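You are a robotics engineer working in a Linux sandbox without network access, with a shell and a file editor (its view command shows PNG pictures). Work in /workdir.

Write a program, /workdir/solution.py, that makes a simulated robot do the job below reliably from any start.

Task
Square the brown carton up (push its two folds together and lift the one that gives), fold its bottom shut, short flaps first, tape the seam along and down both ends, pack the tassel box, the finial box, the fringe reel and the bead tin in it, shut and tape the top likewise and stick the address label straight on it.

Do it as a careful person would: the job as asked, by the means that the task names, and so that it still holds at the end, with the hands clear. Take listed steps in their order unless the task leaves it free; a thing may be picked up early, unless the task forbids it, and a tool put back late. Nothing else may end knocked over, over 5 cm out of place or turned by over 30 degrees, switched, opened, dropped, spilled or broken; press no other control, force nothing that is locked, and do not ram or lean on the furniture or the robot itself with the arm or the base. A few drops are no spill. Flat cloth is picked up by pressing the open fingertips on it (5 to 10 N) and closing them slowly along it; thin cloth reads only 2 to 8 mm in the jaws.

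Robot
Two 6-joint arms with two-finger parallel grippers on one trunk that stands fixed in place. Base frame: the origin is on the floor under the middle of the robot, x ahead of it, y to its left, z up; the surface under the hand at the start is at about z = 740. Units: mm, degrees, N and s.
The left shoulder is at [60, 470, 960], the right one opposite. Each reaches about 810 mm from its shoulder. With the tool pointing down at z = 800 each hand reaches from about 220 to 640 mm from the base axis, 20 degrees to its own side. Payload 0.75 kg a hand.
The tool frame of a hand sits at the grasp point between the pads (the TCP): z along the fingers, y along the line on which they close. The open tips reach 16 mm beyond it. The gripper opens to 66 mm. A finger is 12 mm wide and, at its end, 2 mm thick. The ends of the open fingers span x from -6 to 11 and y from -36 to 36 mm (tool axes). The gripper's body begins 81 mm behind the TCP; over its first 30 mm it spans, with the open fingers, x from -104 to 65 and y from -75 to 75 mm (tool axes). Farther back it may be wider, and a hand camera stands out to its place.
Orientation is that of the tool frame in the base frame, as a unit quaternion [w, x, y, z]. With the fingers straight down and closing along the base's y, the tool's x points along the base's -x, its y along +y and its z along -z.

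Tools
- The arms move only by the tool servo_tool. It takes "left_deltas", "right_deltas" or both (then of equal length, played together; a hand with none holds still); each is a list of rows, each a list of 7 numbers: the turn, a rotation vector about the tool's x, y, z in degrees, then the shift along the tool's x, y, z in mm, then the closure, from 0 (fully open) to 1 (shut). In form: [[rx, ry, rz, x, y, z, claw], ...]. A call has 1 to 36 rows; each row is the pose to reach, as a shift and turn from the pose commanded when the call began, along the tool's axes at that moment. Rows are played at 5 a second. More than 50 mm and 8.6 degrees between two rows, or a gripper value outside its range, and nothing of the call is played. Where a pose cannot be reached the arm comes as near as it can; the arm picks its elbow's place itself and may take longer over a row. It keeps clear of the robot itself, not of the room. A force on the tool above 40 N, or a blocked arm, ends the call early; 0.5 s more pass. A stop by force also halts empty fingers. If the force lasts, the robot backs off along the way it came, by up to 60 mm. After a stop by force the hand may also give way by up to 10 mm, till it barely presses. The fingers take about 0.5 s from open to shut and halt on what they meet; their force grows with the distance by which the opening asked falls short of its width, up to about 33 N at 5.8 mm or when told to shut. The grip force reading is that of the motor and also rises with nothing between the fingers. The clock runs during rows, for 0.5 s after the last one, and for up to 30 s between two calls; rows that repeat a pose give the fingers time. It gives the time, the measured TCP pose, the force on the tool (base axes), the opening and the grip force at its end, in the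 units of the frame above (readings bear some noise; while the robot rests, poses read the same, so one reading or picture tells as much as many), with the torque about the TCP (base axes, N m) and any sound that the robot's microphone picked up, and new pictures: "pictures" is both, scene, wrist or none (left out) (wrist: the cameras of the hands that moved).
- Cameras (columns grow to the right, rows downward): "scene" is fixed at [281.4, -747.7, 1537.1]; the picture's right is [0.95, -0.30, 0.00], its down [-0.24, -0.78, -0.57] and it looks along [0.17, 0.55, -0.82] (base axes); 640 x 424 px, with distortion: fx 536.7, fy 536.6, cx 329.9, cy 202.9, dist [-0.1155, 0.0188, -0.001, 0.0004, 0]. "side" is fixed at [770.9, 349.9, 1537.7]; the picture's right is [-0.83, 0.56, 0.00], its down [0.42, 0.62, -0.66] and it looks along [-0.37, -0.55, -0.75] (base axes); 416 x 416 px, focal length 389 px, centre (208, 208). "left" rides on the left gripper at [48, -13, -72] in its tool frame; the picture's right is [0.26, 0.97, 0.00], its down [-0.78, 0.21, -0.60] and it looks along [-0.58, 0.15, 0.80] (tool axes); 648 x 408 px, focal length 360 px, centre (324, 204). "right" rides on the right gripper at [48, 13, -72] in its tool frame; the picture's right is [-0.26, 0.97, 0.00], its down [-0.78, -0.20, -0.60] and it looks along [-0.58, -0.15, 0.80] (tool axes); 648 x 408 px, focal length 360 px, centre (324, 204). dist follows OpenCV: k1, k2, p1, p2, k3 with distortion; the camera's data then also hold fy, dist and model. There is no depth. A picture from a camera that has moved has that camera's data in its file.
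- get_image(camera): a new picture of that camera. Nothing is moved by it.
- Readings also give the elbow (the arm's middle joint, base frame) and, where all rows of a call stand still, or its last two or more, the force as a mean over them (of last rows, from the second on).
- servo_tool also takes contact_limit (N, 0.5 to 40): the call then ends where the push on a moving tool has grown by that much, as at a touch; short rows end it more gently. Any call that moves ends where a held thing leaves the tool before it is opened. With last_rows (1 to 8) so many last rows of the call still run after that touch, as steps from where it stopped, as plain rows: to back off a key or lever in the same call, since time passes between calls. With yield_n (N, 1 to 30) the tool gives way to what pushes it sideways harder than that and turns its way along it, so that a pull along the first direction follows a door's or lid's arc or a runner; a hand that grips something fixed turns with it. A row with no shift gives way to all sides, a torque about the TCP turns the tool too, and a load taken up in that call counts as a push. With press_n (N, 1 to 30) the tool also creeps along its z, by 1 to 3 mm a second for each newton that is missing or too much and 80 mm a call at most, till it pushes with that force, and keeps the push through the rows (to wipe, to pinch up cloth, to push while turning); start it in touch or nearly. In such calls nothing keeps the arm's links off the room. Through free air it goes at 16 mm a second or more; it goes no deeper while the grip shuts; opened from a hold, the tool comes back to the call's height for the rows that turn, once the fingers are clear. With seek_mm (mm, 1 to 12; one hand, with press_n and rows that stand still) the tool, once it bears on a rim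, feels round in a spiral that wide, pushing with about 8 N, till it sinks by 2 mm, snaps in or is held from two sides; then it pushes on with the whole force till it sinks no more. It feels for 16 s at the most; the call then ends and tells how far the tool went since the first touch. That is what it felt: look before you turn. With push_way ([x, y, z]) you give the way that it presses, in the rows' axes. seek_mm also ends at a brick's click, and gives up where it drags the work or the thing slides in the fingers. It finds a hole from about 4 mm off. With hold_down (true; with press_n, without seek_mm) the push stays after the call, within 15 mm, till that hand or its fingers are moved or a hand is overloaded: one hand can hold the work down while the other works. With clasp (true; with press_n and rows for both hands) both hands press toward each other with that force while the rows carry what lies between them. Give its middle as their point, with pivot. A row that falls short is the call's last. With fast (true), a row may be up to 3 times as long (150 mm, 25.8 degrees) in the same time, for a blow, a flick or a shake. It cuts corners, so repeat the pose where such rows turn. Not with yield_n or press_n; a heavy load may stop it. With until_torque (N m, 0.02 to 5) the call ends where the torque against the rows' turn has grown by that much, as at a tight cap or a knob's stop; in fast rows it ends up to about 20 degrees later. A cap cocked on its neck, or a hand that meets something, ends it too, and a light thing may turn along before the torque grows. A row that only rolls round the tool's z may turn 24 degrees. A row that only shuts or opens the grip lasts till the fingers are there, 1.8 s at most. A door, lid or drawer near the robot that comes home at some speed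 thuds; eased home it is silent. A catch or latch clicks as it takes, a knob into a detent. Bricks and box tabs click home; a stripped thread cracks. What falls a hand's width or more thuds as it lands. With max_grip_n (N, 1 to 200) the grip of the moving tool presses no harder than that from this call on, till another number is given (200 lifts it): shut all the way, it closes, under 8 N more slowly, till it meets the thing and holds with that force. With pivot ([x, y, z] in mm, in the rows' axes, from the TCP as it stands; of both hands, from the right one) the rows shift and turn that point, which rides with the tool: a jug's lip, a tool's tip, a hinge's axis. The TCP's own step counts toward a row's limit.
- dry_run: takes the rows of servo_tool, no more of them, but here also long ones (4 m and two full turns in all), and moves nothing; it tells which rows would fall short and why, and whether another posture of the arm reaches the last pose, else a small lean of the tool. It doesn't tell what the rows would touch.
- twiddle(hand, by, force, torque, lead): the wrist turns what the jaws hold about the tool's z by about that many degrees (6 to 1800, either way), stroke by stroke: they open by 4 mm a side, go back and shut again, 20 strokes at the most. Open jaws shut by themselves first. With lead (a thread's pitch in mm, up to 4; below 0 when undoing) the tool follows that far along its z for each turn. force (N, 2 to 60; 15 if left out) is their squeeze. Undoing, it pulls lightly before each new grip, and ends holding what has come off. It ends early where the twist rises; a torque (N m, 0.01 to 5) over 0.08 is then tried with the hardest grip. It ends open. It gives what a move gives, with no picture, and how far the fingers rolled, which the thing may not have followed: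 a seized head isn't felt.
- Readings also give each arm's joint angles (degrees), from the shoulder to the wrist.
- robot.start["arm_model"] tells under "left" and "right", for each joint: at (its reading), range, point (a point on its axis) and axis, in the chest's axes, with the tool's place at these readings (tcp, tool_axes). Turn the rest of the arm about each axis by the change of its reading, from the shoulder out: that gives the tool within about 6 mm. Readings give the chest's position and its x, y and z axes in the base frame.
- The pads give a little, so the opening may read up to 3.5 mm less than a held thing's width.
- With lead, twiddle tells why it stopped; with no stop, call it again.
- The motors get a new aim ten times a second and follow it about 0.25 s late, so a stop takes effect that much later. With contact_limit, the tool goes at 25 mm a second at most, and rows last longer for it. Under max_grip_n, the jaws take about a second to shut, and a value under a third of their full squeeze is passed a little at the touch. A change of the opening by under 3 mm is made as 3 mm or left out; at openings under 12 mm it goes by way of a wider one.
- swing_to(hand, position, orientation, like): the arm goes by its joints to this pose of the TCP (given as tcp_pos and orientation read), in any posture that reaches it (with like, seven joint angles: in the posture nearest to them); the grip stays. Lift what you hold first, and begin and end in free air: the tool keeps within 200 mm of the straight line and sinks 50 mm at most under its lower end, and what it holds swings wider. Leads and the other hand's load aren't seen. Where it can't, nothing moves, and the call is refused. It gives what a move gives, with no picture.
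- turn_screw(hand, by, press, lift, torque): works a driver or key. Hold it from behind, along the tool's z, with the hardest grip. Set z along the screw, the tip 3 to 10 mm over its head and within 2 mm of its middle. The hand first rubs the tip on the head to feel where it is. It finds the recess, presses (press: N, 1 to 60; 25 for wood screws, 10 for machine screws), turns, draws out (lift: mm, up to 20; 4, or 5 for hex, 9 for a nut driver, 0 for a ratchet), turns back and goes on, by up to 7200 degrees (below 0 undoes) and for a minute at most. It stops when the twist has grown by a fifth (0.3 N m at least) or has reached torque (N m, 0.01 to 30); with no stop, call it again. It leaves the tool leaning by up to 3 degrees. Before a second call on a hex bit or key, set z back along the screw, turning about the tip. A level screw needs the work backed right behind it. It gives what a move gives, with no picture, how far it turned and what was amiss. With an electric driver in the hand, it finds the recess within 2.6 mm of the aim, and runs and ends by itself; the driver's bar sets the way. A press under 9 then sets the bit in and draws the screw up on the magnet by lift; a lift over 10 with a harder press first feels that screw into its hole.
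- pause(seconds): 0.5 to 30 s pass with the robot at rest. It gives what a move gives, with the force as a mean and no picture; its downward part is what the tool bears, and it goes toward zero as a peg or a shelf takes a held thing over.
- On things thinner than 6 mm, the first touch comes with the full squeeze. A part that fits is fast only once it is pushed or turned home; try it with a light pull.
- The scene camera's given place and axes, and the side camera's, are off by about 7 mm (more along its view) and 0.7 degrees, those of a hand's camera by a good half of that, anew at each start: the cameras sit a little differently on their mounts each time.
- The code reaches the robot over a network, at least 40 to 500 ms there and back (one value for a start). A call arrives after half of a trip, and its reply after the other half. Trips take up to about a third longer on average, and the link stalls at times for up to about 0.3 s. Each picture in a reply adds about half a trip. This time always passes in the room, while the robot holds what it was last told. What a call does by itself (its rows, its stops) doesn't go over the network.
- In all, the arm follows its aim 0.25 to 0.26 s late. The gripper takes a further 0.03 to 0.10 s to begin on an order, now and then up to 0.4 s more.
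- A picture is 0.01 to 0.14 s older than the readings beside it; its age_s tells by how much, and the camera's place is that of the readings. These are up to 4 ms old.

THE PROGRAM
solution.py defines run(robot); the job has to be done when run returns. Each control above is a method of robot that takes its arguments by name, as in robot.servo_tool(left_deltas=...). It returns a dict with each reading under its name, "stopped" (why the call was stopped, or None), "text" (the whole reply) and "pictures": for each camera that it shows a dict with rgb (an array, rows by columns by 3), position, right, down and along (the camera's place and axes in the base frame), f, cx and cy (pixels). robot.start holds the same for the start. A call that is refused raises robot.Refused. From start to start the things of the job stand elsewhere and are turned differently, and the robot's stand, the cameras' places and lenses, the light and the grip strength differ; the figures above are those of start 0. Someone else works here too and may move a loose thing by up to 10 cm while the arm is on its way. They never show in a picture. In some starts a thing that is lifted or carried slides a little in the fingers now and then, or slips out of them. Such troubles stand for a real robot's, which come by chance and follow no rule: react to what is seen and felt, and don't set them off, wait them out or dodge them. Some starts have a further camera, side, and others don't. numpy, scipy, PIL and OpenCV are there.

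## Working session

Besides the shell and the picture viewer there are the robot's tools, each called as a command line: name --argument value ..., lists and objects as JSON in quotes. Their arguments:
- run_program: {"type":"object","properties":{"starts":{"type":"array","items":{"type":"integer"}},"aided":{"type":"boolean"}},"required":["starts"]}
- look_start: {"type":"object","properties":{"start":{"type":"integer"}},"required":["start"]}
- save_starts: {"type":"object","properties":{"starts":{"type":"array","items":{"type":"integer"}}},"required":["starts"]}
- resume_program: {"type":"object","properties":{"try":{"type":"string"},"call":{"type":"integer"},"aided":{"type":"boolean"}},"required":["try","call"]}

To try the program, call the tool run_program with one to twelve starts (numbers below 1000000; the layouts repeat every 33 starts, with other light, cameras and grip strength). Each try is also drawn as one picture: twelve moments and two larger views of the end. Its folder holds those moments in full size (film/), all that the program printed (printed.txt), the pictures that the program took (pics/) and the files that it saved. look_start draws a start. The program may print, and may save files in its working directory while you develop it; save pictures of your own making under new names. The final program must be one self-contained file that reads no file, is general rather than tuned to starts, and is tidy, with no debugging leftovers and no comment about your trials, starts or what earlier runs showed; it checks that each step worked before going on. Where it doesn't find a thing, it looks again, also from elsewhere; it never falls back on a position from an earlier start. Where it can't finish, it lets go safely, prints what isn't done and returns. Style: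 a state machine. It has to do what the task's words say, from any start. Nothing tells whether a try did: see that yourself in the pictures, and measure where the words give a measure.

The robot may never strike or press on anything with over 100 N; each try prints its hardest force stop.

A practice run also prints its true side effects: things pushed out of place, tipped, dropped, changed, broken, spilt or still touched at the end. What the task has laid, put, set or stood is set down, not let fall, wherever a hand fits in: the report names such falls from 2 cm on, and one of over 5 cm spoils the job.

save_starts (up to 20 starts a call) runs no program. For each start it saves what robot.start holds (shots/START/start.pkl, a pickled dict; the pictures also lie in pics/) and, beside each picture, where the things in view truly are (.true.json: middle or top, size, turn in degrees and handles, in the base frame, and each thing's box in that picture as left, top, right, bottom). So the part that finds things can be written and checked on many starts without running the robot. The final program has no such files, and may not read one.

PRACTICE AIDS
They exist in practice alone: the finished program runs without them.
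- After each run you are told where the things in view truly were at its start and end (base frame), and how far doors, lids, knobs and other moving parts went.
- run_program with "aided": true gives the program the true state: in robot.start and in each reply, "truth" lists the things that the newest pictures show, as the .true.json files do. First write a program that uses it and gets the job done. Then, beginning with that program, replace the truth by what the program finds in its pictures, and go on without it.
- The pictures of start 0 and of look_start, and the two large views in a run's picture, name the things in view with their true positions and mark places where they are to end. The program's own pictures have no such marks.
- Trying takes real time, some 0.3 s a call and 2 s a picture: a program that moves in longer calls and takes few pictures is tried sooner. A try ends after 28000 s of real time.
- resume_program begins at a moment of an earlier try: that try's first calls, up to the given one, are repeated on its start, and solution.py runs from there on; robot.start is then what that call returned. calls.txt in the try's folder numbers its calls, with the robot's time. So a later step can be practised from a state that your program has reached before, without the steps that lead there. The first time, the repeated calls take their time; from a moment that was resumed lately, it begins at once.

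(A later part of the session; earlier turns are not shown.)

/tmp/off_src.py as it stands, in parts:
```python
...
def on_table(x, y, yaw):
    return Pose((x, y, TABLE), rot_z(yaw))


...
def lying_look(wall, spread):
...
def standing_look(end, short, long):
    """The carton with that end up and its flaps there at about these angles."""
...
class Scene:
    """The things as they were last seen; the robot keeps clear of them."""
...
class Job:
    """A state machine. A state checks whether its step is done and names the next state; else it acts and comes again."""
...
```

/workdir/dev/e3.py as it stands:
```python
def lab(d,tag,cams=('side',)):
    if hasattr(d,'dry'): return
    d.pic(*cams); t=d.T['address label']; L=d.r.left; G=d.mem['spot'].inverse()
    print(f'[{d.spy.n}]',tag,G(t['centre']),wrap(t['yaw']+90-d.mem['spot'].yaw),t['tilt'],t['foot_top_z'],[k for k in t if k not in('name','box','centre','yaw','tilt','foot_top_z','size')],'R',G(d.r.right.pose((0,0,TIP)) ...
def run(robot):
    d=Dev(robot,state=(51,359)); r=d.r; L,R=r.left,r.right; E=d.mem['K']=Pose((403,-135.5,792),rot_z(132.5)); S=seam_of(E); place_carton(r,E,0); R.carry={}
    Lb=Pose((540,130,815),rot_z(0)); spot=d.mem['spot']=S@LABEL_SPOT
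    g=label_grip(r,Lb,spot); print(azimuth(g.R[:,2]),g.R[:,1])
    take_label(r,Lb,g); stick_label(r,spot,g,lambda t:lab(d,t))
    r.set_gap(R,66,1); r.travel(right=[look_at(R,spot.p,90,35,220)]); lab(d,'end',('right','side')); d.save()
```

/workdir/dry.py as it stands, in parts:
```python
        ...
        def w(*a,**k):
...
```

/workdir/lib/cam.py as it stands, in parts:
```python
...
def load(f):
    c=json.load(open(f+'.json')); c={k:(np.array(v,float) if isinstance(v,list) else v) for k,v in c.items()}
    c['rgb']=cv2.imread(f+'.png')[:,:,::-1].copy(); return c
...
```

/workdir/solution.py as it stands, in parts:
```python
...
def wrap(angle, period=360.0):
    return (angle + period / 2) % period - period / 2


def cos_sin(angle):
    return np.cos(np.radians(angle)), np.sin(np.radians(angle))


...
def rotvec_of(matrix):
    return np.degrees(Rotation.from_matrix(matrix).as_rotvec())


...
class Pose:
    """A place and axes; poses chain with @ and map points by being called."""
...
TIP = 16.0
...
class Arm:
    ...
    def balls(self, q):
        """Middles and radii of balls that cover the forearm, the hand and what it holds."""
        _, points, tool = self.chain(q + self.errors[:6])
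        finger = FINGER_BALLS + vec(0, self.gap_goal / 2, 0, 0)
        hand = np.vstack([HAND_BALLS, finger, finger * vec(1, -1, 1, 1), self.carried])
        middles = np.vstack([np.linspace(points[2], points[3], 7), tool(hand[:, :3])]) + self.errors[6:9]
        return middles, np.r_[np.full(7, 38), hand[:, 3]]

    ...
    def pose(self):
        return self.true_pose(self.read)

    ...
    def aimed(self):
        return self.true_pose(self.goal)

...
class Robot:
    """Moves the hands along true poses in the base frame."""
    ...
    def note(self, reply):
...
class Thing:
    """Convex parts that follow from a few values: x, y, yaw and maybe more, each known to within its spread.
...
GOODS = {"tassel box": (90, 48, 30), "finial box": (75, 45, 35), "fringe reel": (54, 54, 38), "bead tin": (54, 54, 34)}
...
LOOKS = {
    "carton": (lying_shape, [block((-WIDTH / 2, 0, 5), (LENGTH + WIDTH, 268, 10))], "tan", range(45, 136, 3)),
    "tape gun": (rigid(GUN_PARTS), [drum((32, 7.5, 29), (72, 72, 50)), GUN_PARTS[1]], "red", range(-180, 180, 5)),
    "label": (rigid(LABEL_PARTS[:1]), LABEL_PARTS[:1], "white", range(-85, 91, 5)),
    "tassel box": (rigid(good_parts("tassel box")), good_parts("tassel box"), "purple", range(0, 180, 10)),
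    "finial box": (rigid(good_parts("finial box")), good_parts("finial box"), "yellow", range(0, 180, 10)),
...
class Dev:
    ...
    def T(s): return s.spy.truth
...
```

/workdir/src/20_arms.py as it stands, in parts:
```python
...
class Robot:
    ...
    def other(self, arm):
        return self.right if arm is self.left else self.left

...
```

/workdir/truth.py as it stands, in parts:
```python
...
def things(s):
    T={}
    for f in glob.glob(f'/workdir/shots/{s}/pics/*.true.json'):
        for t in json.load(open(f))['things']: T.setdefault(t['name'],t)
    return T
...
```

```bash
cd /workdir; cat src/85_job.py; cat dry.py dryall.sh mk.sh sh.sh
```

```text
# ---------------------------------------------------------------- the job

SQUARED = 60.0  # degrees between the walls, from which the clasp does the rest
TRIES = 4


class Job:
    """A state machine. A state checks whether its step is done and names the next state; else it acts and comes again."""

    def __init__(self, link):
        self.robot = Robot(link)
        self.scene = Scene(self.robot)
        self.table = self.plan = self.gun_home = self.hold = None
        self.end = "bottom"  # of the carton, which is being closed
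        self.doubts = []  # the looks that the carton may have since it was handled
        self.packed = []
        self.tries = Counter()

    def run(self):
        state = self.survey
        while state:
            try:
                state = state()
            except Trouble as why:
                print(f"{state.__name__}: {why}")
                self.recover()
            except GiveUp as why:
                print(f"Not done, from '{state.__name__}' on: {why}")
                break

    def attempt(self, step, most=TRIES):
        self.tries[step, self.end] += 1
        if self.tries[step, self.end] > most:
            raise GiveUp(f"cannot {step}")

    def recover(self):
        robot = self.robot
        for arm in robot.arms.values():
            if len(arm.carried) and arm.gap < 10:
                arm.empty()
        robot.move({name: Way(arm.pose @ Pose((0, 0, -20))) for name, arm in robot.arms.items()}, speed=60, may_stop=True)
        robot.move({name: Way(arm.hover(arm.goal, min(980 - arm.pose.p[2], 120))) for name, arm in robot.arms.items()}, speed=100, may_stop=True)

    # The carton

    def carton(self, hands=HANDS):
        """The carton; it is looked at anew if it has been handled."""
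        if self.doubts:
            robot, middle = self.robot, np.vstack(self.scene["carton"].parts()).mean(0)
            shots = look_from(robot, **{name: carton_view(robot, robot.arms[name], middle) for name in hands})
            if not self.scene.see("carton", shots, self.doubts):
                self.scene.search("carton", self.doubts)
            self.doubts, self.shots = [], shots
        return self.scene["carton"]

    def expect(self, place, *looks):
        self.scene.note("carton", Thing(looks[0], *place[:3]))
        self.doubts = list(looks)

    def stance(self, place=None):
        x, y, yaw = self.carton().values[:3] if place is None else place
        return vec(x, y, STANDING[self.end], yaw, 180 * (self.end == "bottom"))

    def bring_to(self, place, within=(14, 14, 6)):
        """Slides the standing carton to a place."""
        while (np.abs(self.carton().values[:3] - place) > within).any():
            self.attempt("slide the carton", 8)
            look, start = self.carton().look, self.stance()
            self.doubts = [look]
            slide_carton(self.robot, start, self.stance(place))
            self.expect(place, look)

    # The goods

    def fetch(self, name):
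        def hover(place):
            self.hold = hold_for(self.robot, name, place)
            stand_by(self.robot, self.robot.other(self.hold.arm))
            self.hold.hover(place)
            return self.hold.arm

        if not self.holding():
            place = self.scene.approach(name, hover)
            self.hold.pick(place)

    def holding(self):
        return self.hold is not None and len(self.hold.arm.carried) > 0

    def set_aside(self):
        """Puts the good that is held where the work leaves it alone; the right hand only hands it on."""
        hold = self.hold
        place = self.plan.parking(hold.name, self.table, hold.arm)
        self.scene.note(hold.name, Thing(LOOKS[hold.name], *place))
        solid = self.robot.things.pop(hold.name)
        hold.put(on_table(*place))
        self.robot.things[hold.name] = solid

    # The states

    def survey(self):
        self.attempt("make out the things on the table", 2)
        robot, scene = self.robot, self.scene
        for arm in robot.arms.values():
            robot.swing(arm, arm.read)
        shots = look_round(robot)
        for name, thing in calibrate(shots, list(robot.arms.values())).items():
            scene.note(name, thing)
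        for name in LOOKS:
            if name not in scene.things:
                scene.search(name)
        self.table = table_in(shots, scene.things.values())
        return self.make_room

    def make_room(self):
        """Sets aside the goods that are in the way, and draws the flat carton to where both hands can open it."""
        carton = self.carton()
        self.plan = plan = Plan(self.scene)
        plan.choose_opening()
        for name in [self.hold.name] if self.holding() else plan.in_the_way():
            self.attempt(f"set the {name} aside")
            self.fetch(name)
            self.set_aside()
            return self.make_room
        if plan.drag and self.tries["drag the carton", self.end] < TRIES:
            self.attempt("drag the carton")
            self.doubts = [carton.look]
            drag_carton(self.robot, carton.place, plan.drag)
            self.expect(plan.opening, lying_look(FLAT, 1))
            return self.make_room
        return self.square_up

    def square_up(self):
        carton = self.carton()
        if carton.values[3] > SQUARED:
            return self.stand_up
        self.attempt("square the carton up")
        self.doubts = looks = [lying_look(wall, 10) for wall in (74, 40, 8)]
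        square_carton(self.robot, carton.place, carton.values[3])
        self.expect(carton.values, *looks)
        return self.square_up

    def stand_up(self):
        carton = self.carton()
        if len(carton.values) > 4:
            return self.fold_short
        self.attempt("stand the carton on its top")
        self.doubts = looks = [standing_look("bottom", 0, 0), lying_look(74, 10)]
        wall = carton.values[3]
        turn_carton(self.robot, lying_stance(*carton.values), self.stance(STANDING_PLACE), (0, 180), (20, -15),
                    25 + 55 / np.tan(np.radians(wall)))
        self.expect(STANDING_PLACE, *looks)
        return self.stand_up

    def fold_short(self):
        self.attempt("fold the short flaps")
        self.bring_to(STANDING_PLACE if self.end == "bottom" else PACKING_PLACE, (25, 25, 12))
        place, seam = self.carton().values, seam_of(self.stance())
        self.doubts = [standing_look(self.end, 0, 0)]
        fold_short_flaps(self.robot, seam)
        self.expect(place, standing_look(self.end, 86, 0))
        return self.fold_long

    def fold_long(self):
        self.attempt("fold the long flaps")
        self.bring_to(self.plan.closing)
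        place, seam = self.carton().values, seam_of(self.stance())
        self.doubts = [standing_look(self.end, 88, long) for long in (45, 0, 88)]
        fold_long_flaps(self.robot, seam)
        self.expect(place, standing_look(self.end, 90, 90))
        return self.tape

    def tape(self):
        """The left hand holds the long flaps down till the tape does."""
        robot, scene = self.robot, self.scene
        self.attempt("tape the seam")
        self.carton(["right"])
        seam, gun = seam_of(self.stance()), scene.approach("tape gun", lambda place: hover_over_gun(robot, place))
        grip, self.gun_home = take_gun(robot, gun)
        thing = scene["tape gun"]
        scene.forget("tape gun")
        self.doubts = [standing_look(self.end, 90, long) for long in (90, 45)]
        self.unbroken = tape_seam(robot, seam, grip)
        return_gun(robot, self.gun_home)
        scene.note("tape gun", thing)
        return self.check_tape

    def check_tape(self):
        carton = self.carton()
        if min(carton.values[[4, 6]]) < 78:
            return self.fold_long
        return self.turn_over if self.end == "bottom" else self.label

    def turn_over(self):
        self.attempt("turn the carton over")
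        self.bring_to(self.plan.turning, (20, 20, 6))
        start = self.stance()
        self.end = "top"
        self.doubts = looks = [standing_look("top", 0, 0)]
        turn_carton(self.robot, start, self.stance(self.plan.turning), range(-30, 31, 10), (0, 25))
        self.expect(self.plan.turning, *looks)
        return self.pack

    def pack(self):
        for name in GOODS:
            if name not in self.packed:
                self.attempt(f"pack the {name}")
                self.bring_to(PACKING_PLACE, (15, 15, 8))
                stance = self.stance()
                self.fetch(name)
                if not self.hold.fit_to_stow:
                    self.set_aside()
                    return self.pack
                self.scene.forget(name)
                self.doubts = [self.carton().look]
                stow(self.robot, name, stance)
                self.packed.append(name)
                return self.pack
        return self.fold_short

    def label(self):
        robot, scene = self.robot, self.scene
        self.attempt("stick the label on", 2)
        spot = seam_of(self.stance()) @ LABEL_SPOT
        label = scene.approach("label", lambda place: hover_over_label(robot, place))
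        label = label.shifted(LABEL[2] * UP)
        grip = label_grip(robot, label, spot)
        take_label(robot, label, grip, spot)
        stick_label(robot, spot, grip)
        self.doubts = [self.carton().look]
        self.carton()
        return None


def run(robot):
    Job(robot).run()
# dry.py [starts..] : the whole job offline, kinematic, with the truth for vision; prints the least clearances of each step
import sys
exec(open('/workdir/dev/off.py').read()); exec(open('/workdir/dev/col.py').read())
from truth import things
TABLES=pickle.load(open('/workdir/dev/tables.pkl','rb'))
def layout(s):
    T=things(s)
    for f in sorted(glob.glob(f'/workdir/runs/*_start{s}/survey.pkl'))[-1:]: T={**T,**pickle.load(open(f,'rb'))[1]}
    for f in sorted(glob.glob(f'/workdir/runs/*_start{s}/truth0.pkl'))[-1:]: T={**T,**pickle.load(open(f,'rb'))}
    L={n:vec(*T[t]['centre'][:2],wrap(T[t]['yaw']+{'carton':180,'label':90}.get(n,0))) for n,t in TN.items() if t in T}
    L.setdefault('carton',vec(L['label'][0]-100,L['label'][1]-250,90))
    L.setdefault('tape gun',vec(*on_table(*L['carton'])((-400,-30,0))[:2],5))
    return L
LIMIT=8; VERBOSE='-v' in sys.argv
def dry(s):
    g=globals(); L=layout(s); job=Job(FakeLink(s)); r=job.robot; d=Dry(r); g['D']=d; d.scene=job.scene; out=[]
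    g['snap']=lambda *a:None
    g['calibrate']=lambda *a:{n:Thing(LOOKS[n],*v) for n,v in L.items()}
    def table(*a):
        if s in TABLES: return TABLES[s]
        P=np.array(list(L.values())); x=max(185,min(290,P[1:,0].min()-45)); return (MAP[...,0]>x)&(MAP[...,1]<max(P[:,1].max()+130,300))
    g['table_in']=table
    job.scene.see=lambda name,shots,looks=None:True
    def watch(fn,skip=(),grip=None):
        meth=fn in('hover','pick','put'); f=ORIG.setdefault(fn,getattr(Hold,fn) if meth else g[fn])
        def w(*a,**k):
            old=d.skip; nm=a[0].name if meth else a[1] if fn=='stow' else ''; d.skip=set(skip)|{nm}
            if fn=='pick': d.grip=GOODS[nm][1]
            if fn=='take_gun': d.grip=22
            f0=len(d.frames)
            try: res=f(*a,**k)
            finally:
                t=d.take(LIMIT); d.skip=old
                if t or VERBOSE: out.append(f'{fn} {nm[:4]}@{f0}-{len(d.frames)} {t}')
            if fn=='take_gun': d.gun=res[0]
            if fn in('put','stow','return_gun'): d.grip=None
            if fn=='put': parks.append((nm[:4],a[0].arm.name[0],int(a[0].lean),*a[1].p[:2].round().astype(int).tolist()))
            if fn=='drag_carton': parks.append(('drag',*np.round(a[2]).astype(int).tolist()))
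            return res
        setattr(Hold,fn,w) if meth else g.__setitem__(fn,w)
    parks=[]
    for fn in ('look_from','hover','pick','put','hover_over_gun','return_gun'): watch(fn)
    for fn in ('drag_carton','square_carton','turn_carton','slide_carton','fold_short_flaps','fold_long_flaps','tape_seam','stow','stick_label'): watch(fn,['carton'])
    watch('take_gun',['tape gun']); watch('take_label',['label'])
    job.recover=lambda:(_ for _ in ()).throw(SystemExit)
    t0=time.time()
    try: job.run()
    except SystemExit: pass
    p=job.plan
    print(f'#{s} {"" if d.rows>2500 else "INCOMPLETE"} {d.rows/5:.0f}s {d.calls}c cpu{time.time()-t0:.0f} open',p.opening.round(),'E',p.closing[:2],'turn',p.turning[:2],parks)
    for o in out: print('     ',o)
    sys.stdout.flush(); return job,d
ORIG={}
if __name__=='__main__':
    A=sys.argv[1:]; idx=[int(a[1:]) for a in A if a[0]=='@']
    for s in [int(a) for a in A if a.isdigit()]: job,d=dry(s)
    if idx: draw([d.frames[i] for i in idx])
#!/bin/bash
cd /workdir; (python3 dry.py 0 1 2 3 4 5 6 7 8 9 10 11 > /tmp/d1.txt 2>&1 &  python3 dry.py 12 13 14 15 16 17 18 19 20 21 22 > /tmp/d2.txt 2>&1; wait); cat /tmp/d1.txt /tmp/d2.txt | sed "s/[(),']//g; s/ l 15//g; s/  */ /g" | cut -c1-200
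#!/bin/bash
# mk.sh file... : solution.py = core sources + dev helpers + the experiment file(s)
cd /workdir; for f in src/[1-8]*.py dev/dev.py "$@"; do cat $f; echo; echo; done > solution.py; python3 -m py_compile solution.py
#!/bin/bash
# sh.sh run cols scale regex [a,b]: montage of a run's dev pictures (d*.jpg) -> v/a.png
cd /workdir; R=$(ls -d runs/$1* | tail -1); python3 mont.py v/a.png $2 $3 $(ls $R/d*.jpg | grep -E "$4" | sed -n "${5:-1,100}p")
```

```bash
cd /workdir; cat dev/dev.py dev/off.py dev/col.py truth.py mont.py zoom.py; ls runs | tail -12; ls runs/054* | head -40
```

```text
# ---------------------------------------------------------------- dev helpers
import pickle, os, json
np.set_printoptions(precision=1,suppress=True,linewidth=200)
class Spy:
    "counts calls, keeps truth"
    def __init__(s,r): s.r=r; s.start=r.start; s.Refused=r.Refused; s.n=0; s.truth={}; s.fresh=set(); s.see(r.start); s.log=[]
    def see(s,r):
        if r.get('pictures'): s.fresh|={t['name'] for t in r.get('truth',[])}
        for t in r.get('truth',[]): s.truth[t['name']]=t
    def __getattr__(s,k):
        def f(**kw):
            s.n+=1; r=getattr(s.r,k)(**kw); s.see(r); s.last=r
            ex=[l for l in r['text'].split('\n') if not l.startswith(('time','left_','right_','chest','right joints','left joints','stops so far','taken'))]
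            if ex: print('   !',s.n,k,[e[:170] for e in ex])
            return r
        return f
class Dev:
    def __init__(s,robot,state=None,cal=None):
        s.spy=Spy(robot); s.mem={}
        if state:
            import glob
            st=pickle.load(open(glob.glob(f'/workdir/runs/{state[0]:03d}_*/st{state[1]}.pkl')[0],'rb')); s.spy.n=state[1]; s.spy.truth={**st['truth'],**s.spy.truth}; s.mem=st['mem']
            s.r=Robot.__new__(Robot); s.r.link=s.spy; s.r.heard=[]; s.r.things={'table':Box(Pose((500,0,640)),(2000,2000,100)),'platform':Box(Pose((0,0,783)),(215,700,50)),**unpack(st.get('things',{}))}; s.r.arms={h:Arm(h) for h in HANDS}; s.r.left,s.r.right=s.r.arms['left'],s.r.arms['right']
            for h in HANDS: s.r.arms[h].__dict__.update(unpack(st['arms'][h]))
            s.mem=unpack(s.mem)
        else:
            s.r=Robot(s.spy)
            if cal is not None:
                C=json.load(open('/workdir/dev/cal.json'))[str(cal)]
                for h in HANDS: s.r.arms[h].errors=vec(*C[h])
            for a in s.r.arms.values(): s.r.swing(a,a.read)
    @property
    def T(s): return s.spy.truth
    def save(s,tag=''):
        pickle.dump({'arms':{h:pack(a.__dict__) for h,a in s.r.arms.items()},'truth':s.spy.truth,'mem':pack(s.mem),'things':pack(s.r.things)},open(f'st{s.spy.n}.pkl','wb')); print('== checkpoint',s.spy.n,tag)
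    def show(s,hs=HANDS,tag=''):
        for h in hs:
            a=s.r.arms[h]; print(f'[{s.spy.n}] {tag} {h[0]} tip',a.pose((0,0,TIP)),'err',a.pose.p-a.aimed.p,rotvec_of(a.pose.R@a.aimed.R.T),'F',a.force,'gap',a.gap,'j',a.read.round().astype(int))
    def pic(s,*cams,tag=None):
        out=[]
        for c in cams:
            p=s.spy.get_image(camera=c)['pictures'][c]; out.append(p)
            cv2.imwrite(f'd{s.spy.n:04d}_{c}_{tag or ""}.jpg',p['rgb'][:,:,::-1],[1,95])
        if tag is not None: s.carton(tag)
        return out
    def carton(s,tag=''):
        T=s.T; fr=s.spy.fresh; c=T.get('brown carton',{}); i=T.get('brown carton inside',{})
        o=' '.join(''.join(w[0] for w in n[13:].replace(' flap','').split())+f"={t['now']:.0f}" for n,t in sorted(T.items()) if 'now' in t and n in fr and n.startswith('brown'))
        print(f'[{s.spy.n}] {tag} F',*((c.get('centre'),c.get('yaw'),c.get('tilt')) if 'brown carton' in fr else '?'),'in',i.get('top'),i.get('yaw'),o); s.spy.fresh=set()
def pack(x):
    if isinstance(x,dict): return {k:pack(v) for k,v in x.items()}
    if isinstance(x,(list,tuple)): return type(x)(pack(v) for v in x)
    if type(x).__module__==Pose.__module__ and hasattr(x,'__dict__') and not callable(getattr(x,'__func__',None)): return {'__cls':type(x).__name__,'d':pack(x.__dict__)}
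    return x
def unpack(x):
    if isinstance(x,dict):
        if '__cls' in x:
            o=globals()[x['__cls']].__new__(globals()[x['__cls']]); o.__dict__.update(unpack(x['d'])); return o
        return {k:unpack(v) for k,v in x.items()}
    if isinstance(x,(list,tuple)): return type(x)(unpack(v) for v in x)
    return x
# offline: loads the sources
import glob,pickle,json,sys,time
_src=''.join(open(f).read()+'\n' for f in sorted(glob.glob('/workdir/src/[1-8]*.py')))
open('/tmp/off_src.py','w').write(_src); exec(compile(_src,'/tmp/off_src.py','exec'))
np.set_printoptions(precision=1,suppress=True,linewidth=220)
def overlay(shot,sightings,scale=1):
    im=np.ascontiguousarray((shot.rgb[:,:,::-1]*255).astype(np.uint8)); im[~shot.free]//=2
    im=cv2.resize(im,None,fx=scale,fy=scale,interpolation=cv2.INTER_CUBIC)
    for s in sightings:
        if s.shot is not shot or not len(s.found): continue
        P=shot.project(s.points(np.vstack(s.thing.parts())))
        for p,q,m in zip(P,s.found,s.misses()):
            a,b=[tuple(np.round(((x+.5)*scale-.5)*4).astype(int).tolist()) for x in(p,q)]
            cv2.line(im,a,b,(0,0,255),1,shift=2); cv2.circle(im,a,4,(0,255,0) if abs(m)<2 else (0,0,255),-1,shift=2)
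    return im
def sheet(ims,cols,out='/workdir/v/a.png',scale=1):
    ims=[cv2.resize(i,None,fx=scale,fy=scale,interpolation=cv2.INTER_AREA) for i in ims]
    while len(ims)%cols: ims.append(ims[0]*0)
    cv2.imwrite(out,np.vstack([np.hstack(ims[i:i+cols]) for i in range(0,len(ims),cols)]))
NOBALLS=(np.zeros((0,3)),np.zeros(0))
def survey(s,run=54):
    out,T=pickle.load(open(f'/workdir/runs/{run:03d}_start{s}/survey.pkl','rb')); arms={h:Arm(h) for h in HANDS}; shots=[]
    for h,q,p,oq,_ in out:
        a=arms[h]; a.read=q; o=arms[HANDS[h=='left']]; shots.append(Shot(a,p,o.balls(oq)))
    return arms,shots,T
STARTS=(18,1,4,6,7,9,20,21)
def calibrated(s):
    arms,shots,T=survey(s); E,V=pickle.load(open('/tmp/cal54.pkl','rb'))[s]
    for h in HANDS: arms[h].errors=E[h].copy()
    return arms,shots,T,V
TN={'label':'address label','carton':'brown carton','tape gun':'red tape gun',**{g:g for g in GOODS}}
def report(th,T):
    o=[]
    for n,t in th.items():
        if TN[n] not in T: continue
        u=T[TN[n]]; dy=wrap(t.values[2]-u['yaw']-{'carton':180,'label':90}.get(n,0),180 if 'box' in n else 360) if t.spread[2]>1 else 0
        o.append(f'{n[:4]} {t.values[0]-u["centre"][0]:.0f} {t.values[1]-u["centre"][1]:.0f} {dy:.1f}')
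    return ' | '.join(o)
# ---------------------------------------------------------------- offline kinematic robot with a fine clearance model
from scipy.spatial import cKDTree
import pickle
def _box(lo,hi,step=12):
    ax=[np.linspace(a,b,max(2,int(np.ceil((b-a)/step))+1)) for a,b in zip(lo,hi)]
    g=np.stack(np.meshgrid(*ax,indexing='ij'),-1); m=np.zeros(g.shape[:3],bool); m[[0,-1]]=1; m[:,[0,-1]]=1; m[:,:,[0,-1]]=1
    return g[m]
_BODY={'rail':_box((-22,-75,-111),(22,75,-81)),'d405':_box((-104,-24,-135),(-25,24,-81)),'cam':_box((22,-35,-105),(65,35,-62)),'motor':_box((-25,-30,-200),(30,30,-111),20)}
def hand_points(gap):
    P=dict(_BODY); f=[]
    for z in np.linspace(16,-81,14):
        t=(16-z)/97
        for s in (1,-1):
            for x in np.linspace(-6-14*t,6+14*t,3):
                for y in (gap/2,gap/2+2+20*t): f.append((x,s*y,z))
    P['finger']=np.array(f)
    return P
_RING=np.array([heading(a) for a in range(0,360,45)])*30
def arm_points(arm,q):
    ax,pts,tool=arm.chain(q+arm.errors[:6])
    return np.vstack([(np.linspace(a,b,12)[:,None]+_RING@axes_zy(b-a,ax[1]).T).reshape(-1,3) for a,b in ((pts[1],pts[2]),(pts[2],pts[3]))])+arm.errors[6:9]
def gun_points():
    a=np.radians(np.arange(0,360,15)); ring=lambda x,y,r,zs:np.array([(x+r*np.cos(t),y+r*np.sin(t),z) for t in a for z in zs])
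    return np.vstack([ring(35,10,54,(-25,0,25)),ring(141.5,-50.5,12,(-25,0,25)),_box((-153,-28,-15),(-30,-6,15)),_box((0,-55,-27),(135,-22,-25))])
class FakeLink:
    class Refused(Exception): pass
    def __init__(s,n=18): s.start=pickle.load(open(f'/workdir/shots/{n}/start.pkl','rb'))
from scipy.spatial import ConvexHull
class Hulls:
    def __init__(s,parts): s.eq=[ConvexHull(p).equations for p in parts]
    def distance(s,P): return np.min([(P@e[:,:3].T+e[:,3]).max(1) for e in s.eq],axis=0)
class Dry:
    "makes a Robot kinematic; worst holds the least measures since the last take()"
    def __init__(d,r,fine=True):
        d.r=r; d.worst={}; d.rows=0; d.calls=0; d.skip=set(); d.frames=[]; d.fine=fine; d.gun=None; d.grip=None
        r.move=d.move; r.swing=lambda a,q:d.move({a.name:Way(q)},swing=True)
    def low(d,k,v):
        if v<d.worst.get(k,1e9): d.worst[k]=v
    def move(d,*legs,speed=200.,spin=37.,may_stop=False,swing=False,**kw):
        r=d.r; arms,rows=r.plan(legs,speed,spin); assert spin<=39 and speed<=220
        for i,row in enumerate(rows):
            for a in arms:
                d.low('jerk'+a.name[0],40-np.abs(row[a.name][0]-a.goal).max())
                a.goal,a.gap_goal,a.push=row[a.name]; a.read=a.goal; a.gap=max(a.gap_goal,d.grip or 0) if d.grip else a.gap_goal; d.low('room'+a.name[0],a.room(a.goal))
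                if not swing: d.low('j5'+a.name[0],abs(a.goal[4])+2)
            if not d.fine: continue
            cl={}
            for a in r.arms.values():
                T=a.aimed; cl[a.name]={k:T(v) for k,v in hand_points(a.gap).items()}; cl[a.name]['arm']=arm_points(a,a.goal)
                if a.load[0] and d.gun: cl[a.name]['gun']=T(d.gun.inverse()(gun_points()))
                if a not in arms: continue
                for k,P in cl[a.name].items():
                    for n,s in r.things.items():
                        if n in d.skip or (k in('finger','gun') and n in('table','carton')): continue
                        x=s.distance(P).min()
                        if x<8 and n in ('tape gun','fringe reel','bead tin') and hasattr(d,'scene'): x=max(x,Hulls(d.scene[n].parts() if n!='bead tin' else [d.scene[n].place(drum((0,0,17),(54,54,34)))]).distance(P).min())
                        d.low(f'{a.name[0]}.{k}/{n}',x+3*(n=='table'))
            d.low('l/r',cKDTree(np.vstack(list(cl['left'].values()))).query(np.vstack(list(cl['right'].values())),distance_upper_bound=30)[0].min())
        d.rows+=len(rows)+3; d.calls+=(len(rows)+35)//36
        d.frames.append(({a.name:(a,a.goal,a.gap_goal) for a in r.arms.values()},dict(r.things)))
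        return {'stopped':None}
    def take(d,limit=8):
        w,d.worst=d.worst,{}
        return ' '.join(f'{k}:{v:.0f}' for k,v in sorted(w.items(),key=lambda kv:kv[1]) if v<limit)
def draw(frames,out='/workdir/v/a.png',centre=(400,-50,900),scale=0.62):
    views=[np.array([[0,-1,0],[-1,0,0.]]),np.array([[0,-1,0],[0,0,-1.]]),np.array([[1,0,0],[0,0,-1.]])]; cols=[]
    for arms,O in frames:
        col=[]
        for V in views:
            im=np.full((330,400,3),255,np.uint8); pr=lambda P:((np.asarray(P)-centre)@V.T*scale+(200,165)).round().astype(int)
            for n,s in O.items():
              for m,h in zip(s.middles,s.halves):
                C=pr(s.pose(block(m,2*h)))
                for i in range(8):
                    for b in(1,2,4):
                        if not i&b: cv2.line(im,tuple(map(int,C[i])),tuple(map(int,C[i|b])),(30,110,170) if n=='carton' else (150,150,150),1)
            for h,(a,q,gap) in arms.items():
                T=a.true_pose(q); c=(200,0,0) if h=='left' else (0,0,200)
                for P in [T(v) for v in hand_points(gap).values()]+[arm_points(a,q)]:
                    for u,v in pr(P):
                        if 0<=u<400 and 0<=v<330: im[v,u]=c
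            cv2.rectangle(im,(0,0),(399,329),(0,0,0)); col.append(im)
        cols.append(np.hstack(col))
    cv2.imwrite(out,np.vstack(cols))
import json,glob,pickle,sys
def things(s):
    T={}
    for f in glob.glob(f'/workdir/shots/{s}/pics/*.true.json'):
        for t in json.load(open(f))['things']: T.setdefault(t['name'],t)
    return T
if __name__=='__main__':
    for s in range(33):
        T=things(s)
        if not T: continue
        st=pickle.load(open(f'shots/{s}/start.pkl','rb'))
        print(s,list(st['pictures']),st['chest position'],st['chest axes'][0],st['left_tcp_pos'],st['right_tcp_pos'])
        for n,t in T.items():
            if 'flap' in n or 'wall' in n: continue
            print('   ',n,t.get('centre',t.get('top')),t.get('size'),t.get('yaw'),t.get('tilt'),t.get('foot_top_z'),t.get('handles',''))
import sys
from PIL import Image, ImageDraw
def mont(out,files,cols=2,scale=1.0):
    ims=[Image.open(f).convert('RGB') for f in files]
    ims=[i.resize((int(i.width*scale),int(i.height*scale)),Image.LANCZOS) for i in ims]
    w=max(i.width for i in ims);h=max(i.height for i in ims)
    rows=(len(ims)+cols-1)//cols
    W=Image.new('RGB',(w*cols,h*rows))
    d=ImageDraw.Draw(W)
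    for k,i in enumerate(ims):
        W.paste(i,((k%cols)*w,(k//cols)*h)); d.text(((k%cols)*w+3,(k//cols)*h+3),'/'.join(files[k].split('/')[-3:]).replace('/pics','').replace('.png',''),fill=(255,255,0))
    W.save(out)
if __name__=='__main__':
    mont(sys.argv[1],sys.argv[4:],int(sys.argv[2]),float(sys.argv[3]))
# zoom.py RUN regex x0 y0 x1 y1 scale cols : crops of a run's dev pictures -> v/a.png
import sys,glob,re,cv2,numpy as np
run,rx=sys.argv[1:3]; x0,y0,x1,y1=map(int,sys.argv[3:7]); sc=float(sys.argv[7]); cols=int(sys.argv[8])
fs=[f for f in sorted(glob.glob(f'/workdir/runs/{run}*/d*.jpg')) if re.search(rx,f.split('/')[-1])]; ims=[]
for f in fs:
    a=cv2.resize(cv2.imread(f)[y0:y1,x0:x1],None,fx=sc,fy=sc,interpolation=cv2.INTER_CUBIC); cv2.putText(a,f.split('/')[-1][2:-4],(2,12),0,.4,(0,255,255)); ims.append(a)
while len(ims)%cols: ims.append(ims[0]*0)
cv2.imwrite('/workdir/v/a.png',np.vstack([np.hstack(ims[i:i+cols]) for i in range(0,len(ims),cols)]))
050_start18
051_start18
052_start18
053_start18
054_start1
054_start18
054_start20
054_start21
054_start4
054_start6
054_start7
054_start9
runs/054_start1:
calls.txt
film
film.png
pics
printed.txt
solution.py
survey.pkl

runs/054_start18:
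calls.txt
film
film.png
pics
printed.txt
solution.py
survey.pkl

runs/054_start20:
calls.txt
film
film.png
pics
printed.txt
solution.py
survey.pkl

runs/054_start21:
calls.txt
film
film.png
pics
printed.txt
solution.py
survey.pkl

runs/054_start4:
calls.txt
film
film.png
```

```bash
cd /workdir; df -h . | tail -1; du -sh runs; ls runs/054_start1/pics | head -6; cat runs/054_start1/calls.txt | head -8; python3 - <<'E'
import pickle,glob
st=pickle.load(open(glob.glob('/workdir/runs/053_*/st387.pkl')[0],'rb'))
for n,t in st['truth'].items(): print(n,{k:v for k,v in t.items() if k not in('name','box')})
s=pickle.load(open('/workdir/shots/18/start.pkl','rb')); print(s.keys()); print(s['text'][:900])
E
```

```text
/dev/vda        252G  2.3G   79G   3% /
624M	runs
000_left.json
000_left.png
000_right.json
000_right.png
000_scene.json
000_scene.png
1 0.8 s swing_to
2 1.6 s swing_to
3 6.2 s servo_tool
4 6.3 s get_image
5 6.5 s get_image
6 9.1 s servo_tool
7 9.2 s get_image
8 9.4 s get_image
brown carton {'centre': [413.0, -16.0, 792.0], 'size': [240.0, 101.0, 4.0], 'yaw': -45.0, 'tilt': 90, 'foot_top_z': [742.0, 843.0]}
tassel box {'centre': [445.0, -98.0, 762.0], 'size': [90.0, 48.0, 30.0], 'yaw': -47.0, 'tilt': 0, 'foot_top_z': [747.0, 777.0]}
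brown carton inside {'top': [397.0, -137.0, 748.0], 'size': [228.0, 158.0], 'yaw': -49.0}
finial box {'centre': [358.0, -170.0, 763.0], 'size': [75.0, 45.0, 35.0], 'yaw': 134.0, 'tilt': 3, 'foot_top_z': [743.0, 782.0]}
fringe reel {'centre': [404.0, -136.0, 762.0], 'size': [54.0, 54.0, 38.0], 'yaw': 71.0, 'tilt': 0, 'foot_top_z': [743.0, 781.0]}
bead tin {'centre': [401.0, -136.0, 798.0], 'size': [54.0, 54.0, 34.0], 'yaw': -123.0, 'tilt': 0, 'foot_top_z': [781.0, 815.0]}
address label {'centre': [373.0, -43.0, 845.0], 'size': [76.0, 114.0, 0.0], 'yaw': -135.0, 'tilt': 0, 'foot_top_z': [844.0, 845.0]}
brown carton front bottom flap {'centre': [436.0, -106.0, 742.0], 'handles': [[384.0, -101.0, 742.0]], 'moves': 'turns', 'axis': [-0.68, 0.74, 0.0], 'pivot': [467.0, -77.0, 742.0], 'now': 90.0, 'shut_open': [90.0, 0.0]}
brown carton left wall {'centre': [265.0, 8.0, 792.0], 'moves': 'turns', 'axis': [0.0, 0.0, -1.0], 'pivot': [206.0, -54.0, 792.0], 'now': 90.0, 'shut_open': [90.0, 0.0]}
brown carton left bottom flap {'centre': [350.0, -78.0, 745.0], 'handles': [[353.0, -122.0, 745.0]], 'moves': 'turns', 'axis': [-0.74, -0.68, 0.0], 'pivot': [321.0, -46.0, 746.0], 'now': 89.7, 'shut_open': [90.0, 0.0]}
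brown carton back wall {'centre': [291.0, -140.0, 792.0], 'moves': 'turns', 'axis': [0.0, 0.0, -1.0], 'pivot': [377.0, -223.0, 792.0], 'now': 90.0, 'shut_open': [90.0, 0.0]}
brown carton back bottom flap {'centre': [371.0, -165.0, 742.0], 'handles': [[423.0, -170.0, 742.0]], 'moves': 'turns', 'axis': [0.68, -0.74, 0.0], 'pivot': [339.0, -194.0, 742.0], 'now': 90.0, 'shut_open': [90.0, 0.0]}
brown carton left top flap {'centre': [296.0, -23.0, 839.0], 'handles': [[320.0, -47.0, 839.0]], 'moves': 'turns', 'axis': [0.7, 0.71, 0.0], 'pivot': [265.0, 8.0, 839.0], 'now': 90.0, 'shut_open': [90.0, 0.0]}
brown carton front top flap {'centre': [383.0, -47.0, 843.0], 'handles': [[358.0, -72.0, 843.0]], 'moves': 'turns', 'axis': [0.71, -0.7, 0.0], 'pivot': [413.0, -16.0, 843.0], 'now': 90.3, 'shut_open': [90.0, 0.0]}
brown carton back top flap {'centre': [321.0, -109.0, 843.0], 'handles': [[345.0, -84.0, 843.0]], 'moves': 'turns', 'axis': [-0.71, 0.7, 0.0], 'pivot': [291.0, -140.0, 843.0], 'now': 90.2, 'shut_open': [90.0, 0.0]}
label feeder {'centre': [566.0, 130.0, 777.0], 'size': [120.0, 118.0, 75.0], 'yaw': -90.0, 'tilt': 0, 'foot_top_z': [740.0, 815.0]}
red tape gun {'centre': [463.0, -533.0, 769.0], 'size': [307.0, 125.0, 58.0], 'yaw': 5.0, 'tilt': 0, 'foot_top_z': [740.0, 798.0], 'handles': [[371.0, -558.0, 769.0]]}
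brown carton right wall {'centre': [438.0, -164.0, 792.0], 'moves': 'turns', 'axis': [0.0, 0.0, -1.0], 'pivot': [497.0, -102.0, 792.0], 'now': 90.0, 'shut_open': [90.0, 0.0]}
brown carton right top flap {'centre': [408.0, -133.0, 839.0], 'handles': [[383.0, -109.0, 839.0]], 'moves': 'turns', 'axis': [-0.7, -0.71, 0.0], 'pivot': [438.0, -164.0, 839.0], 'now': 90.0, 'shut_open': [90.0, 0.0]}
brown carton right bottom flap {'centre': [457.0, -193.0, 745.0], 'handles': [[453.0, -149.0, 745.0]], 'moves': 'turns', 'axis': [0.74, 0.68, 0.0], 'pivot': [486.0, -225.0, 746.0], 'now': 89.7, 'shut_open': [90.0, 0.0]}
leaflet {'centre': [794.0, -200.0, 873.0], 'size': [420.0, 193.0, 265.0], 'yaw': -90.0, 'tilt': 0, 'foot_top_z': [740.0, 1005.0]}
dict_keys(['stopped', 'text', 'time', 'left_tcp_pos', 'left_orientation', 'left_ft_force', 'left_moment', 'left_finger_gap', 'left_grip_force', 'left_joint angles', 'left_elbow', 'right_tcp_pos', 'right_orientation', 'right_ft_force', 'right_moment', 'right_finger_gap', 'right_grip_force', 'right_joint angles', 'right_elbow', 'chest position', 'chest axes', 'pictures', 'arm_model'])
time: 0.0
left_tcp_pos: [363.5, 207.5, 1046.4]
left_orientation: [-0.008, 0.001, 1.0, 0.007]
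left_ft_force: [0.0, 0.6, -0.8]
left_moment: [0.03, -0.01, 0.02]
left_finger_gap: 66.0
left_grip_force: 0.0
left_joint angles: [40.9, 9.0, 0.0, 81.2, 0.0, 91.1, 40.7]
left_elbow: [140.0, 401.0, 1246.9]
right_tcp_pos: [389.2, -147.8, 972.5]
right_orientation: [-0.009, -0.003, 1.0, -0.008]
right_ft_force: [0.6, 0.7, -0.2]
right_moment: [0.01, -0.01, 0.03]
right_finger_gap: 66.0
right_grip_force: 0.0
right_joint angles: [44.4, 22.2, 0.0, 76.0, 0.1, 83.2, 44.0]
right_elbow: [180.1, -352.0, 1215.0]
chest position: [0.3, -0.0, 960.0]
chest axes: [[1.0, 0.0, 0.0], [0.0, 1.0, 0.0], [0.0, 0.0, 1.0]]
```

```bash
cd /workdir; mkdir -p dev/old; mv dev/dev.py dev/e1.py dev/e2.py dev/e3.py dev/g.py dev/s1.py dev/old/
cat > dev/dev.py <<'E'
# ---------------------------------------------------------------- dev wrapper (not part of the final program)
import pickle, glob, sys, traceback, builtins, time as _time
np.set_printoptions(precision=1,suppress=True,linewidth=200)
LOG=open('log.txt','a',buffering=1); REC=open('moves.pkl','ab',buffering=0)
def print(*a): builtins.print(f'[{SPY.n}]',*a,file=LOG)
TN={'label':'address label','carton':'brown carton','tape gun':'red tape gun',**{g:g for g in GOODS}}
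STACK=[]; CFG=dict(fallback=True,stop=None,peek=True)
class Spy:
    def __init__(s,r): s.r=r; s.start=r.start; s.Refused=r.Refused; s.n=0; s.t=0; s.truth={}; s.when={}; s.see(r.start)
    def see(s,r):
        s.t=r.get('time',s.t)
        if r.get('pictures'):
            for t in r.get('truth',[]): s.truth[t['name']]=t; s.when[t['name']]=s.n
    def __getattr__(s,k):
        def f(**kw):
            s.n+=1
            try: r=getattr(s.r,k)(**kw)
            except s.Refused as e: print('   REFUSED',k,str(e)[:200]); raise
            s.see(r); s.last=r
            if k!='get_image': s.moved=s.n
            ex=[l for l in r['text'].split('\n') if not l.startswith(('time','left_','right_','chest','right joints','left joints','stops so far','taken'))]
            if ex: print('   !',STACK[-1:],[e[:150] for e in ex])
            return r
        return f
    def fresh(s): return {n:t for n,t in s.truth.items() if s.when[n]>=getattr(s,'moved',0)}
def keyed(fn):
    f=globals()[fn]
    def g(*a):
        l=f(*a); l.key=(fn,*a); return l
    globals()[fn]=g
keyed('lying_look'); keyed('standing_look')
for _n,_l in LOOKS.items(): _l.key=('LOOKS',_n)
def look_of(k): return LOOKS[k[1]] if k[0]=='LOOKS' else globals()[k[0]](*k[1:])
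class Pk(pickle.Pickler):
    def persistent_id(s,o):
        if isinstance(o,Look): return ('look',o.key)
        if isinstance(o,Spy): return ('spy',)
        if isinstance(o,Shot): return ('none',)
        if isinstance(o,type) and globals().get(o.__name__) is o and o.__module__==Pose.__module__: return ('cls',o.__name__)
class Unpk(pickle.Unpickler):
    def persistent_load(s,k): return look_of(k[1]) if k[0]=='look' else SPY if k[0]=='spy' else None if k[0]=='none' else globals()[k[1]]
def true_carton(T):
    "(kind, x, y, yaw, wall, upper flaps by name)"
    F=T.get('brown carton')
    if not F: return None
    now={''.join(w[0] for w in n[13:].replace(' flap','').split()):t['now'] for n,t in T.items() if 'now' in t and n.startswith('brown')}
    wall=now.get('lw',now.get('rw',90)); yaw=wrap(F['yaw']+180-90)+90
    if F['tilt']<20: return 'lying',*F['centre'][:2],yaw,wall,now
    if abs(F['tilt']-90)>15: return 'tilted',*F['centre'][:2],yaw,wall,now
    end='bottom' if F['centre'][2]>835 else 'top'; c,s=cos_sin(wall)
    p=on_table(*F['centre'][:2],yaw)((-c*85,(s*85+1.75)*(1 if end=='top' else -1),0))
    return end,*p[:2].round(1).tolist(),yaw,wall,now
def say_carton(T):
    c=true_carton(T)
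    return '?' if not c else f'{c[0]} {c[1]:.0f} {c[2]:.0f} {c[3]:.0f} z{T["brown carton"]["centre"][2]:.0f} t{T["brown carton"]["tilt"]} '+' '.join(f'{k}={v:.0f}' for k,v in sorted(c[5].items()) if k not in('bw','rw'))
def true_thing(name,T):
    if name=='carton':
        c=true_carton(T)
        if not c or c[0]=='tilted': return None
        if c[0]=='lying': t=Thing(lying_look(c[4],1),*c[1:4]); return t
        e=c[0][0]; f=[c[5].get(k+e,45) for k in 'flbr']; t=Thing(standing_look(c[0],(f[1]+f[3])/2,(f[0]+f[2])/2),*c[1:4]); return t
    u=T.get(TN[name])
    return u and Thing(LOOKS[name],*u['centre'][:2],wrap(u['yaw']+90*(name=='label')) if len(LOOKS[name].yaws)>1 else 0)
def off_truth(name,thing,T):
    u=true_thing(name,T)
    if not u or not thing: return u,None
    d=thing.values[:3]-u.values[:3]; d[2]=wrap(d[2],180 if 'box' in name else 360)
    return u,d
_snap=snap
def snap(robot,arm):
    shot=_snap(robot,arm); shot.n=SPY.n; o=robot.other(arm); p=dict(SPY.last['pictures'][arm.name]); p.pop('rgb')
    pickle.dump(('shot',SPY.n,arm.name,arm.read,arm.errors.copy(),p,o.balls(o.read),SPY.fresh()),REC); return shot
_see=Scene.see
def see(s,name,shots,looks=None):
    exp=s[name].values.copy() if name in s.things else None; t0=_time.process_time()
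    pickle.dump(('see',SPY.n,name,[h.n for h in shots],[l.key for l in looks or [LOOKS[name]]],exp,{n:(t.look.key,t.values.copy()) for n,t in s.things.items() if n!=name}),REC)
    ok=_see(s,name,shots,looks); T=SPY.fresh(); u,d=off_truth(name,s[name] if ok else None,T)
    print(f'   see {name}',s[name].values if ok else 'NOT FOUND','off',d,f'cpu{_time.process_time()-t0:.1f}',say_carton(T) if name=='carton' else '')
    if u and (d is None or np.abs(d).max()>9 or len(u.values)!=len(s[name].values)):
        print('   VISION FAIL',name,u.values)
        if CFG['fallback']: s.note(name,u); return True
    return ok
Scene.see=see
_calibrate=calibrate
def calibrate(shots,arms):
    t0=_time.process_time(); seen=_calibrate(shots,arms)
    print(f'   calibrated cpu{_time.process_time()-t0:.0f}',{n:off_truth(n,t,SPY.truth)[1] for n,t in seen.items()}); pickle.dump(SPY.truth,open('truth0.pkl','wb')); return seen
_move=Robot.move
def move(s,*legs,**kw):
    n0=SPY.n
    try: return _move(s,*legs,**kw)
    finally: pickle.dump(('move',SPY.n,tuple(STACK),sys._getframe(1).f_lineno,{h:dict(tip=a.pose((0,0,TIP)),lag=a.pose(a.point)-a.aimed(a.point),turn=rotvec_of(a.pose.R@a.aimed.R.T),F=a.force,push=a.push,gap=a.gap,q=a.read) for h,a in s.arms.items()}),REC)
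Robot.move=move
def peek(tag):
    if CFG['peek']:
        for c in ('scene','side'):
            if c in SPY.start.get('pictures',{}) or CFG.get('side'): SPY.get_image(camera=c)
        print(f'   after {tag}:',say_carton(SPY.fresh()))
def traced(owner,fn,look=False):
    f=getattr(owner,fn) if owner else globals()[fn]
    def g(*a,**k):
        STACK.append(fn)
        try: return f(*a,**k)
        finally:
            STACK.pop()
            if look: peek(fn)
    setattr(owner,fn,g) if owner else globals().__setitem__(fn,g)
for _f in 'drag_carton square_carton turn_carton slide_carton fold_short_flaps fold_long_flaps tape_seam stow take_label stick_label'.split(): traced(None,_f,True)
for _f in 'take_gun return_gun hover_over_gun look_from'.split(): traced(None,_f)
for _f in 'hover pick put'.split(): traced(Hold,_f)
class Stop(Exception): pass
def stated(name):
    f=getattr(Job,name)
    def g(s):
        print(f'== {name} {s.end} t={SPY.t:.0f}')
        if CFG['stop']==(name,s.end): raise Stop
        Pk(open(f'ck{SPY.n}.pkl','wb')).dump((s,name,SPY.n,SPY.truth,SPY.when)); builtins.print(SPY.n,SPY.t,name,file=open('ck.txt','a'))
        return f(s)
    g.__name__=name; setattr(Job,name,g)
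_names=[n for n in Job.__dict__]
for _n in _names[_names.index('survey'):]:
    if callable(getattr(Job,_n)) and not _n.startswith('_'): stated(_n)
def run(robot):
    global SPY
    SPY=Spy(robot)
    try:
        if robot.start.get('time',1)>0.5:
            C=[]
            for l in open('/workdir/dev/resume.txt'):
                r,n=l.split(); C+=[(abs(float(x.split()[1])-SPY.t),r,n) for x in open(f'/workdir/runs/{r}/ck.txt') if x.split()[0]==n]
            _,r,n=min(C); CFG['side']=bool(glob.glob(f'/workdir/runs/{r}/pics/*side.png'))
            job,name,SPY.n,SPY.truth,SPY.when=Unpk(open(f'/workdir/runs/{r}/ck{n}.pkl','rb')).load(); print('resumed',r,n)
            for k,v in Job(type('L',(),{'start':pickle.load(open('/workdir/shots/0/start.pkl','rb'))})).__dict__.items(): job.__dict__.setdefault(k,v)
            if 'experiment' in globals(): return experiment(job)
            job.survey=getattr(job,name)
        else: job=Job(SPY)
        job.run()
        print(f'END t={SPY.t:.0f}',say_carton(SPY.truth))
    except Stop: print('STOPPED')
    except Exception: print('CRASH',traceback.format_exc()[-900:])
E
cat > mk.sh <<'E'
#!/bin/bash
# mk.sh ['python line' | file].. : solution.py = sources + dev wrapper + extras
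cd /workdir; (for f in src/[1-8]*.py dev/dev.py; do cat $f; echo; echo; done; for x in "$@"; do if [ -f "$x" ]; then cat "$x"; else echo "$x"; fi; done) > solution.py; python3 -m py_compile solution.py
E
./mk.sh; python3 dry.py 1 21 -v | cut -c1-150 | tail -30
```

```text
#21 INCOMPLETE 239s 83c cpu7 open [420. -80.  95.] E [ 392. -160.] turn [ 388. -130.] [('tass', 'l', 15, 478, 310), ('frin', 'l', 15, 580, 358), ('dra
      look_from @2-3 
      look_from @3-4 
      look_from @4-5 
      look_from @5-6 
      look_from @6-7 
      look_from @7-8 
      look_from @8-9 
      hover tass@10-11 
      pick tass@11-14 
      put tass@14-18 
      hover frin@18-19 
      pick frin@19-22 
      put frin@22-26 
      drag_carton @26-29 
      look_from @29-30 
      square_carton @30-37 
      look_from @37-38 
      turn_carton @38-40 
      look_from @40-41 
      fold_short_flaps @41-45 
      look_from @45-46 
      slide_carton @46-50 
      look_from @50-53 
      fold_long_flaps @53-61 
      look_from @61-62 
      hover_over_gun @62-64 
      take_gun @64-67 
      tape_seam @67-81 
      return_gun @81-81 
```

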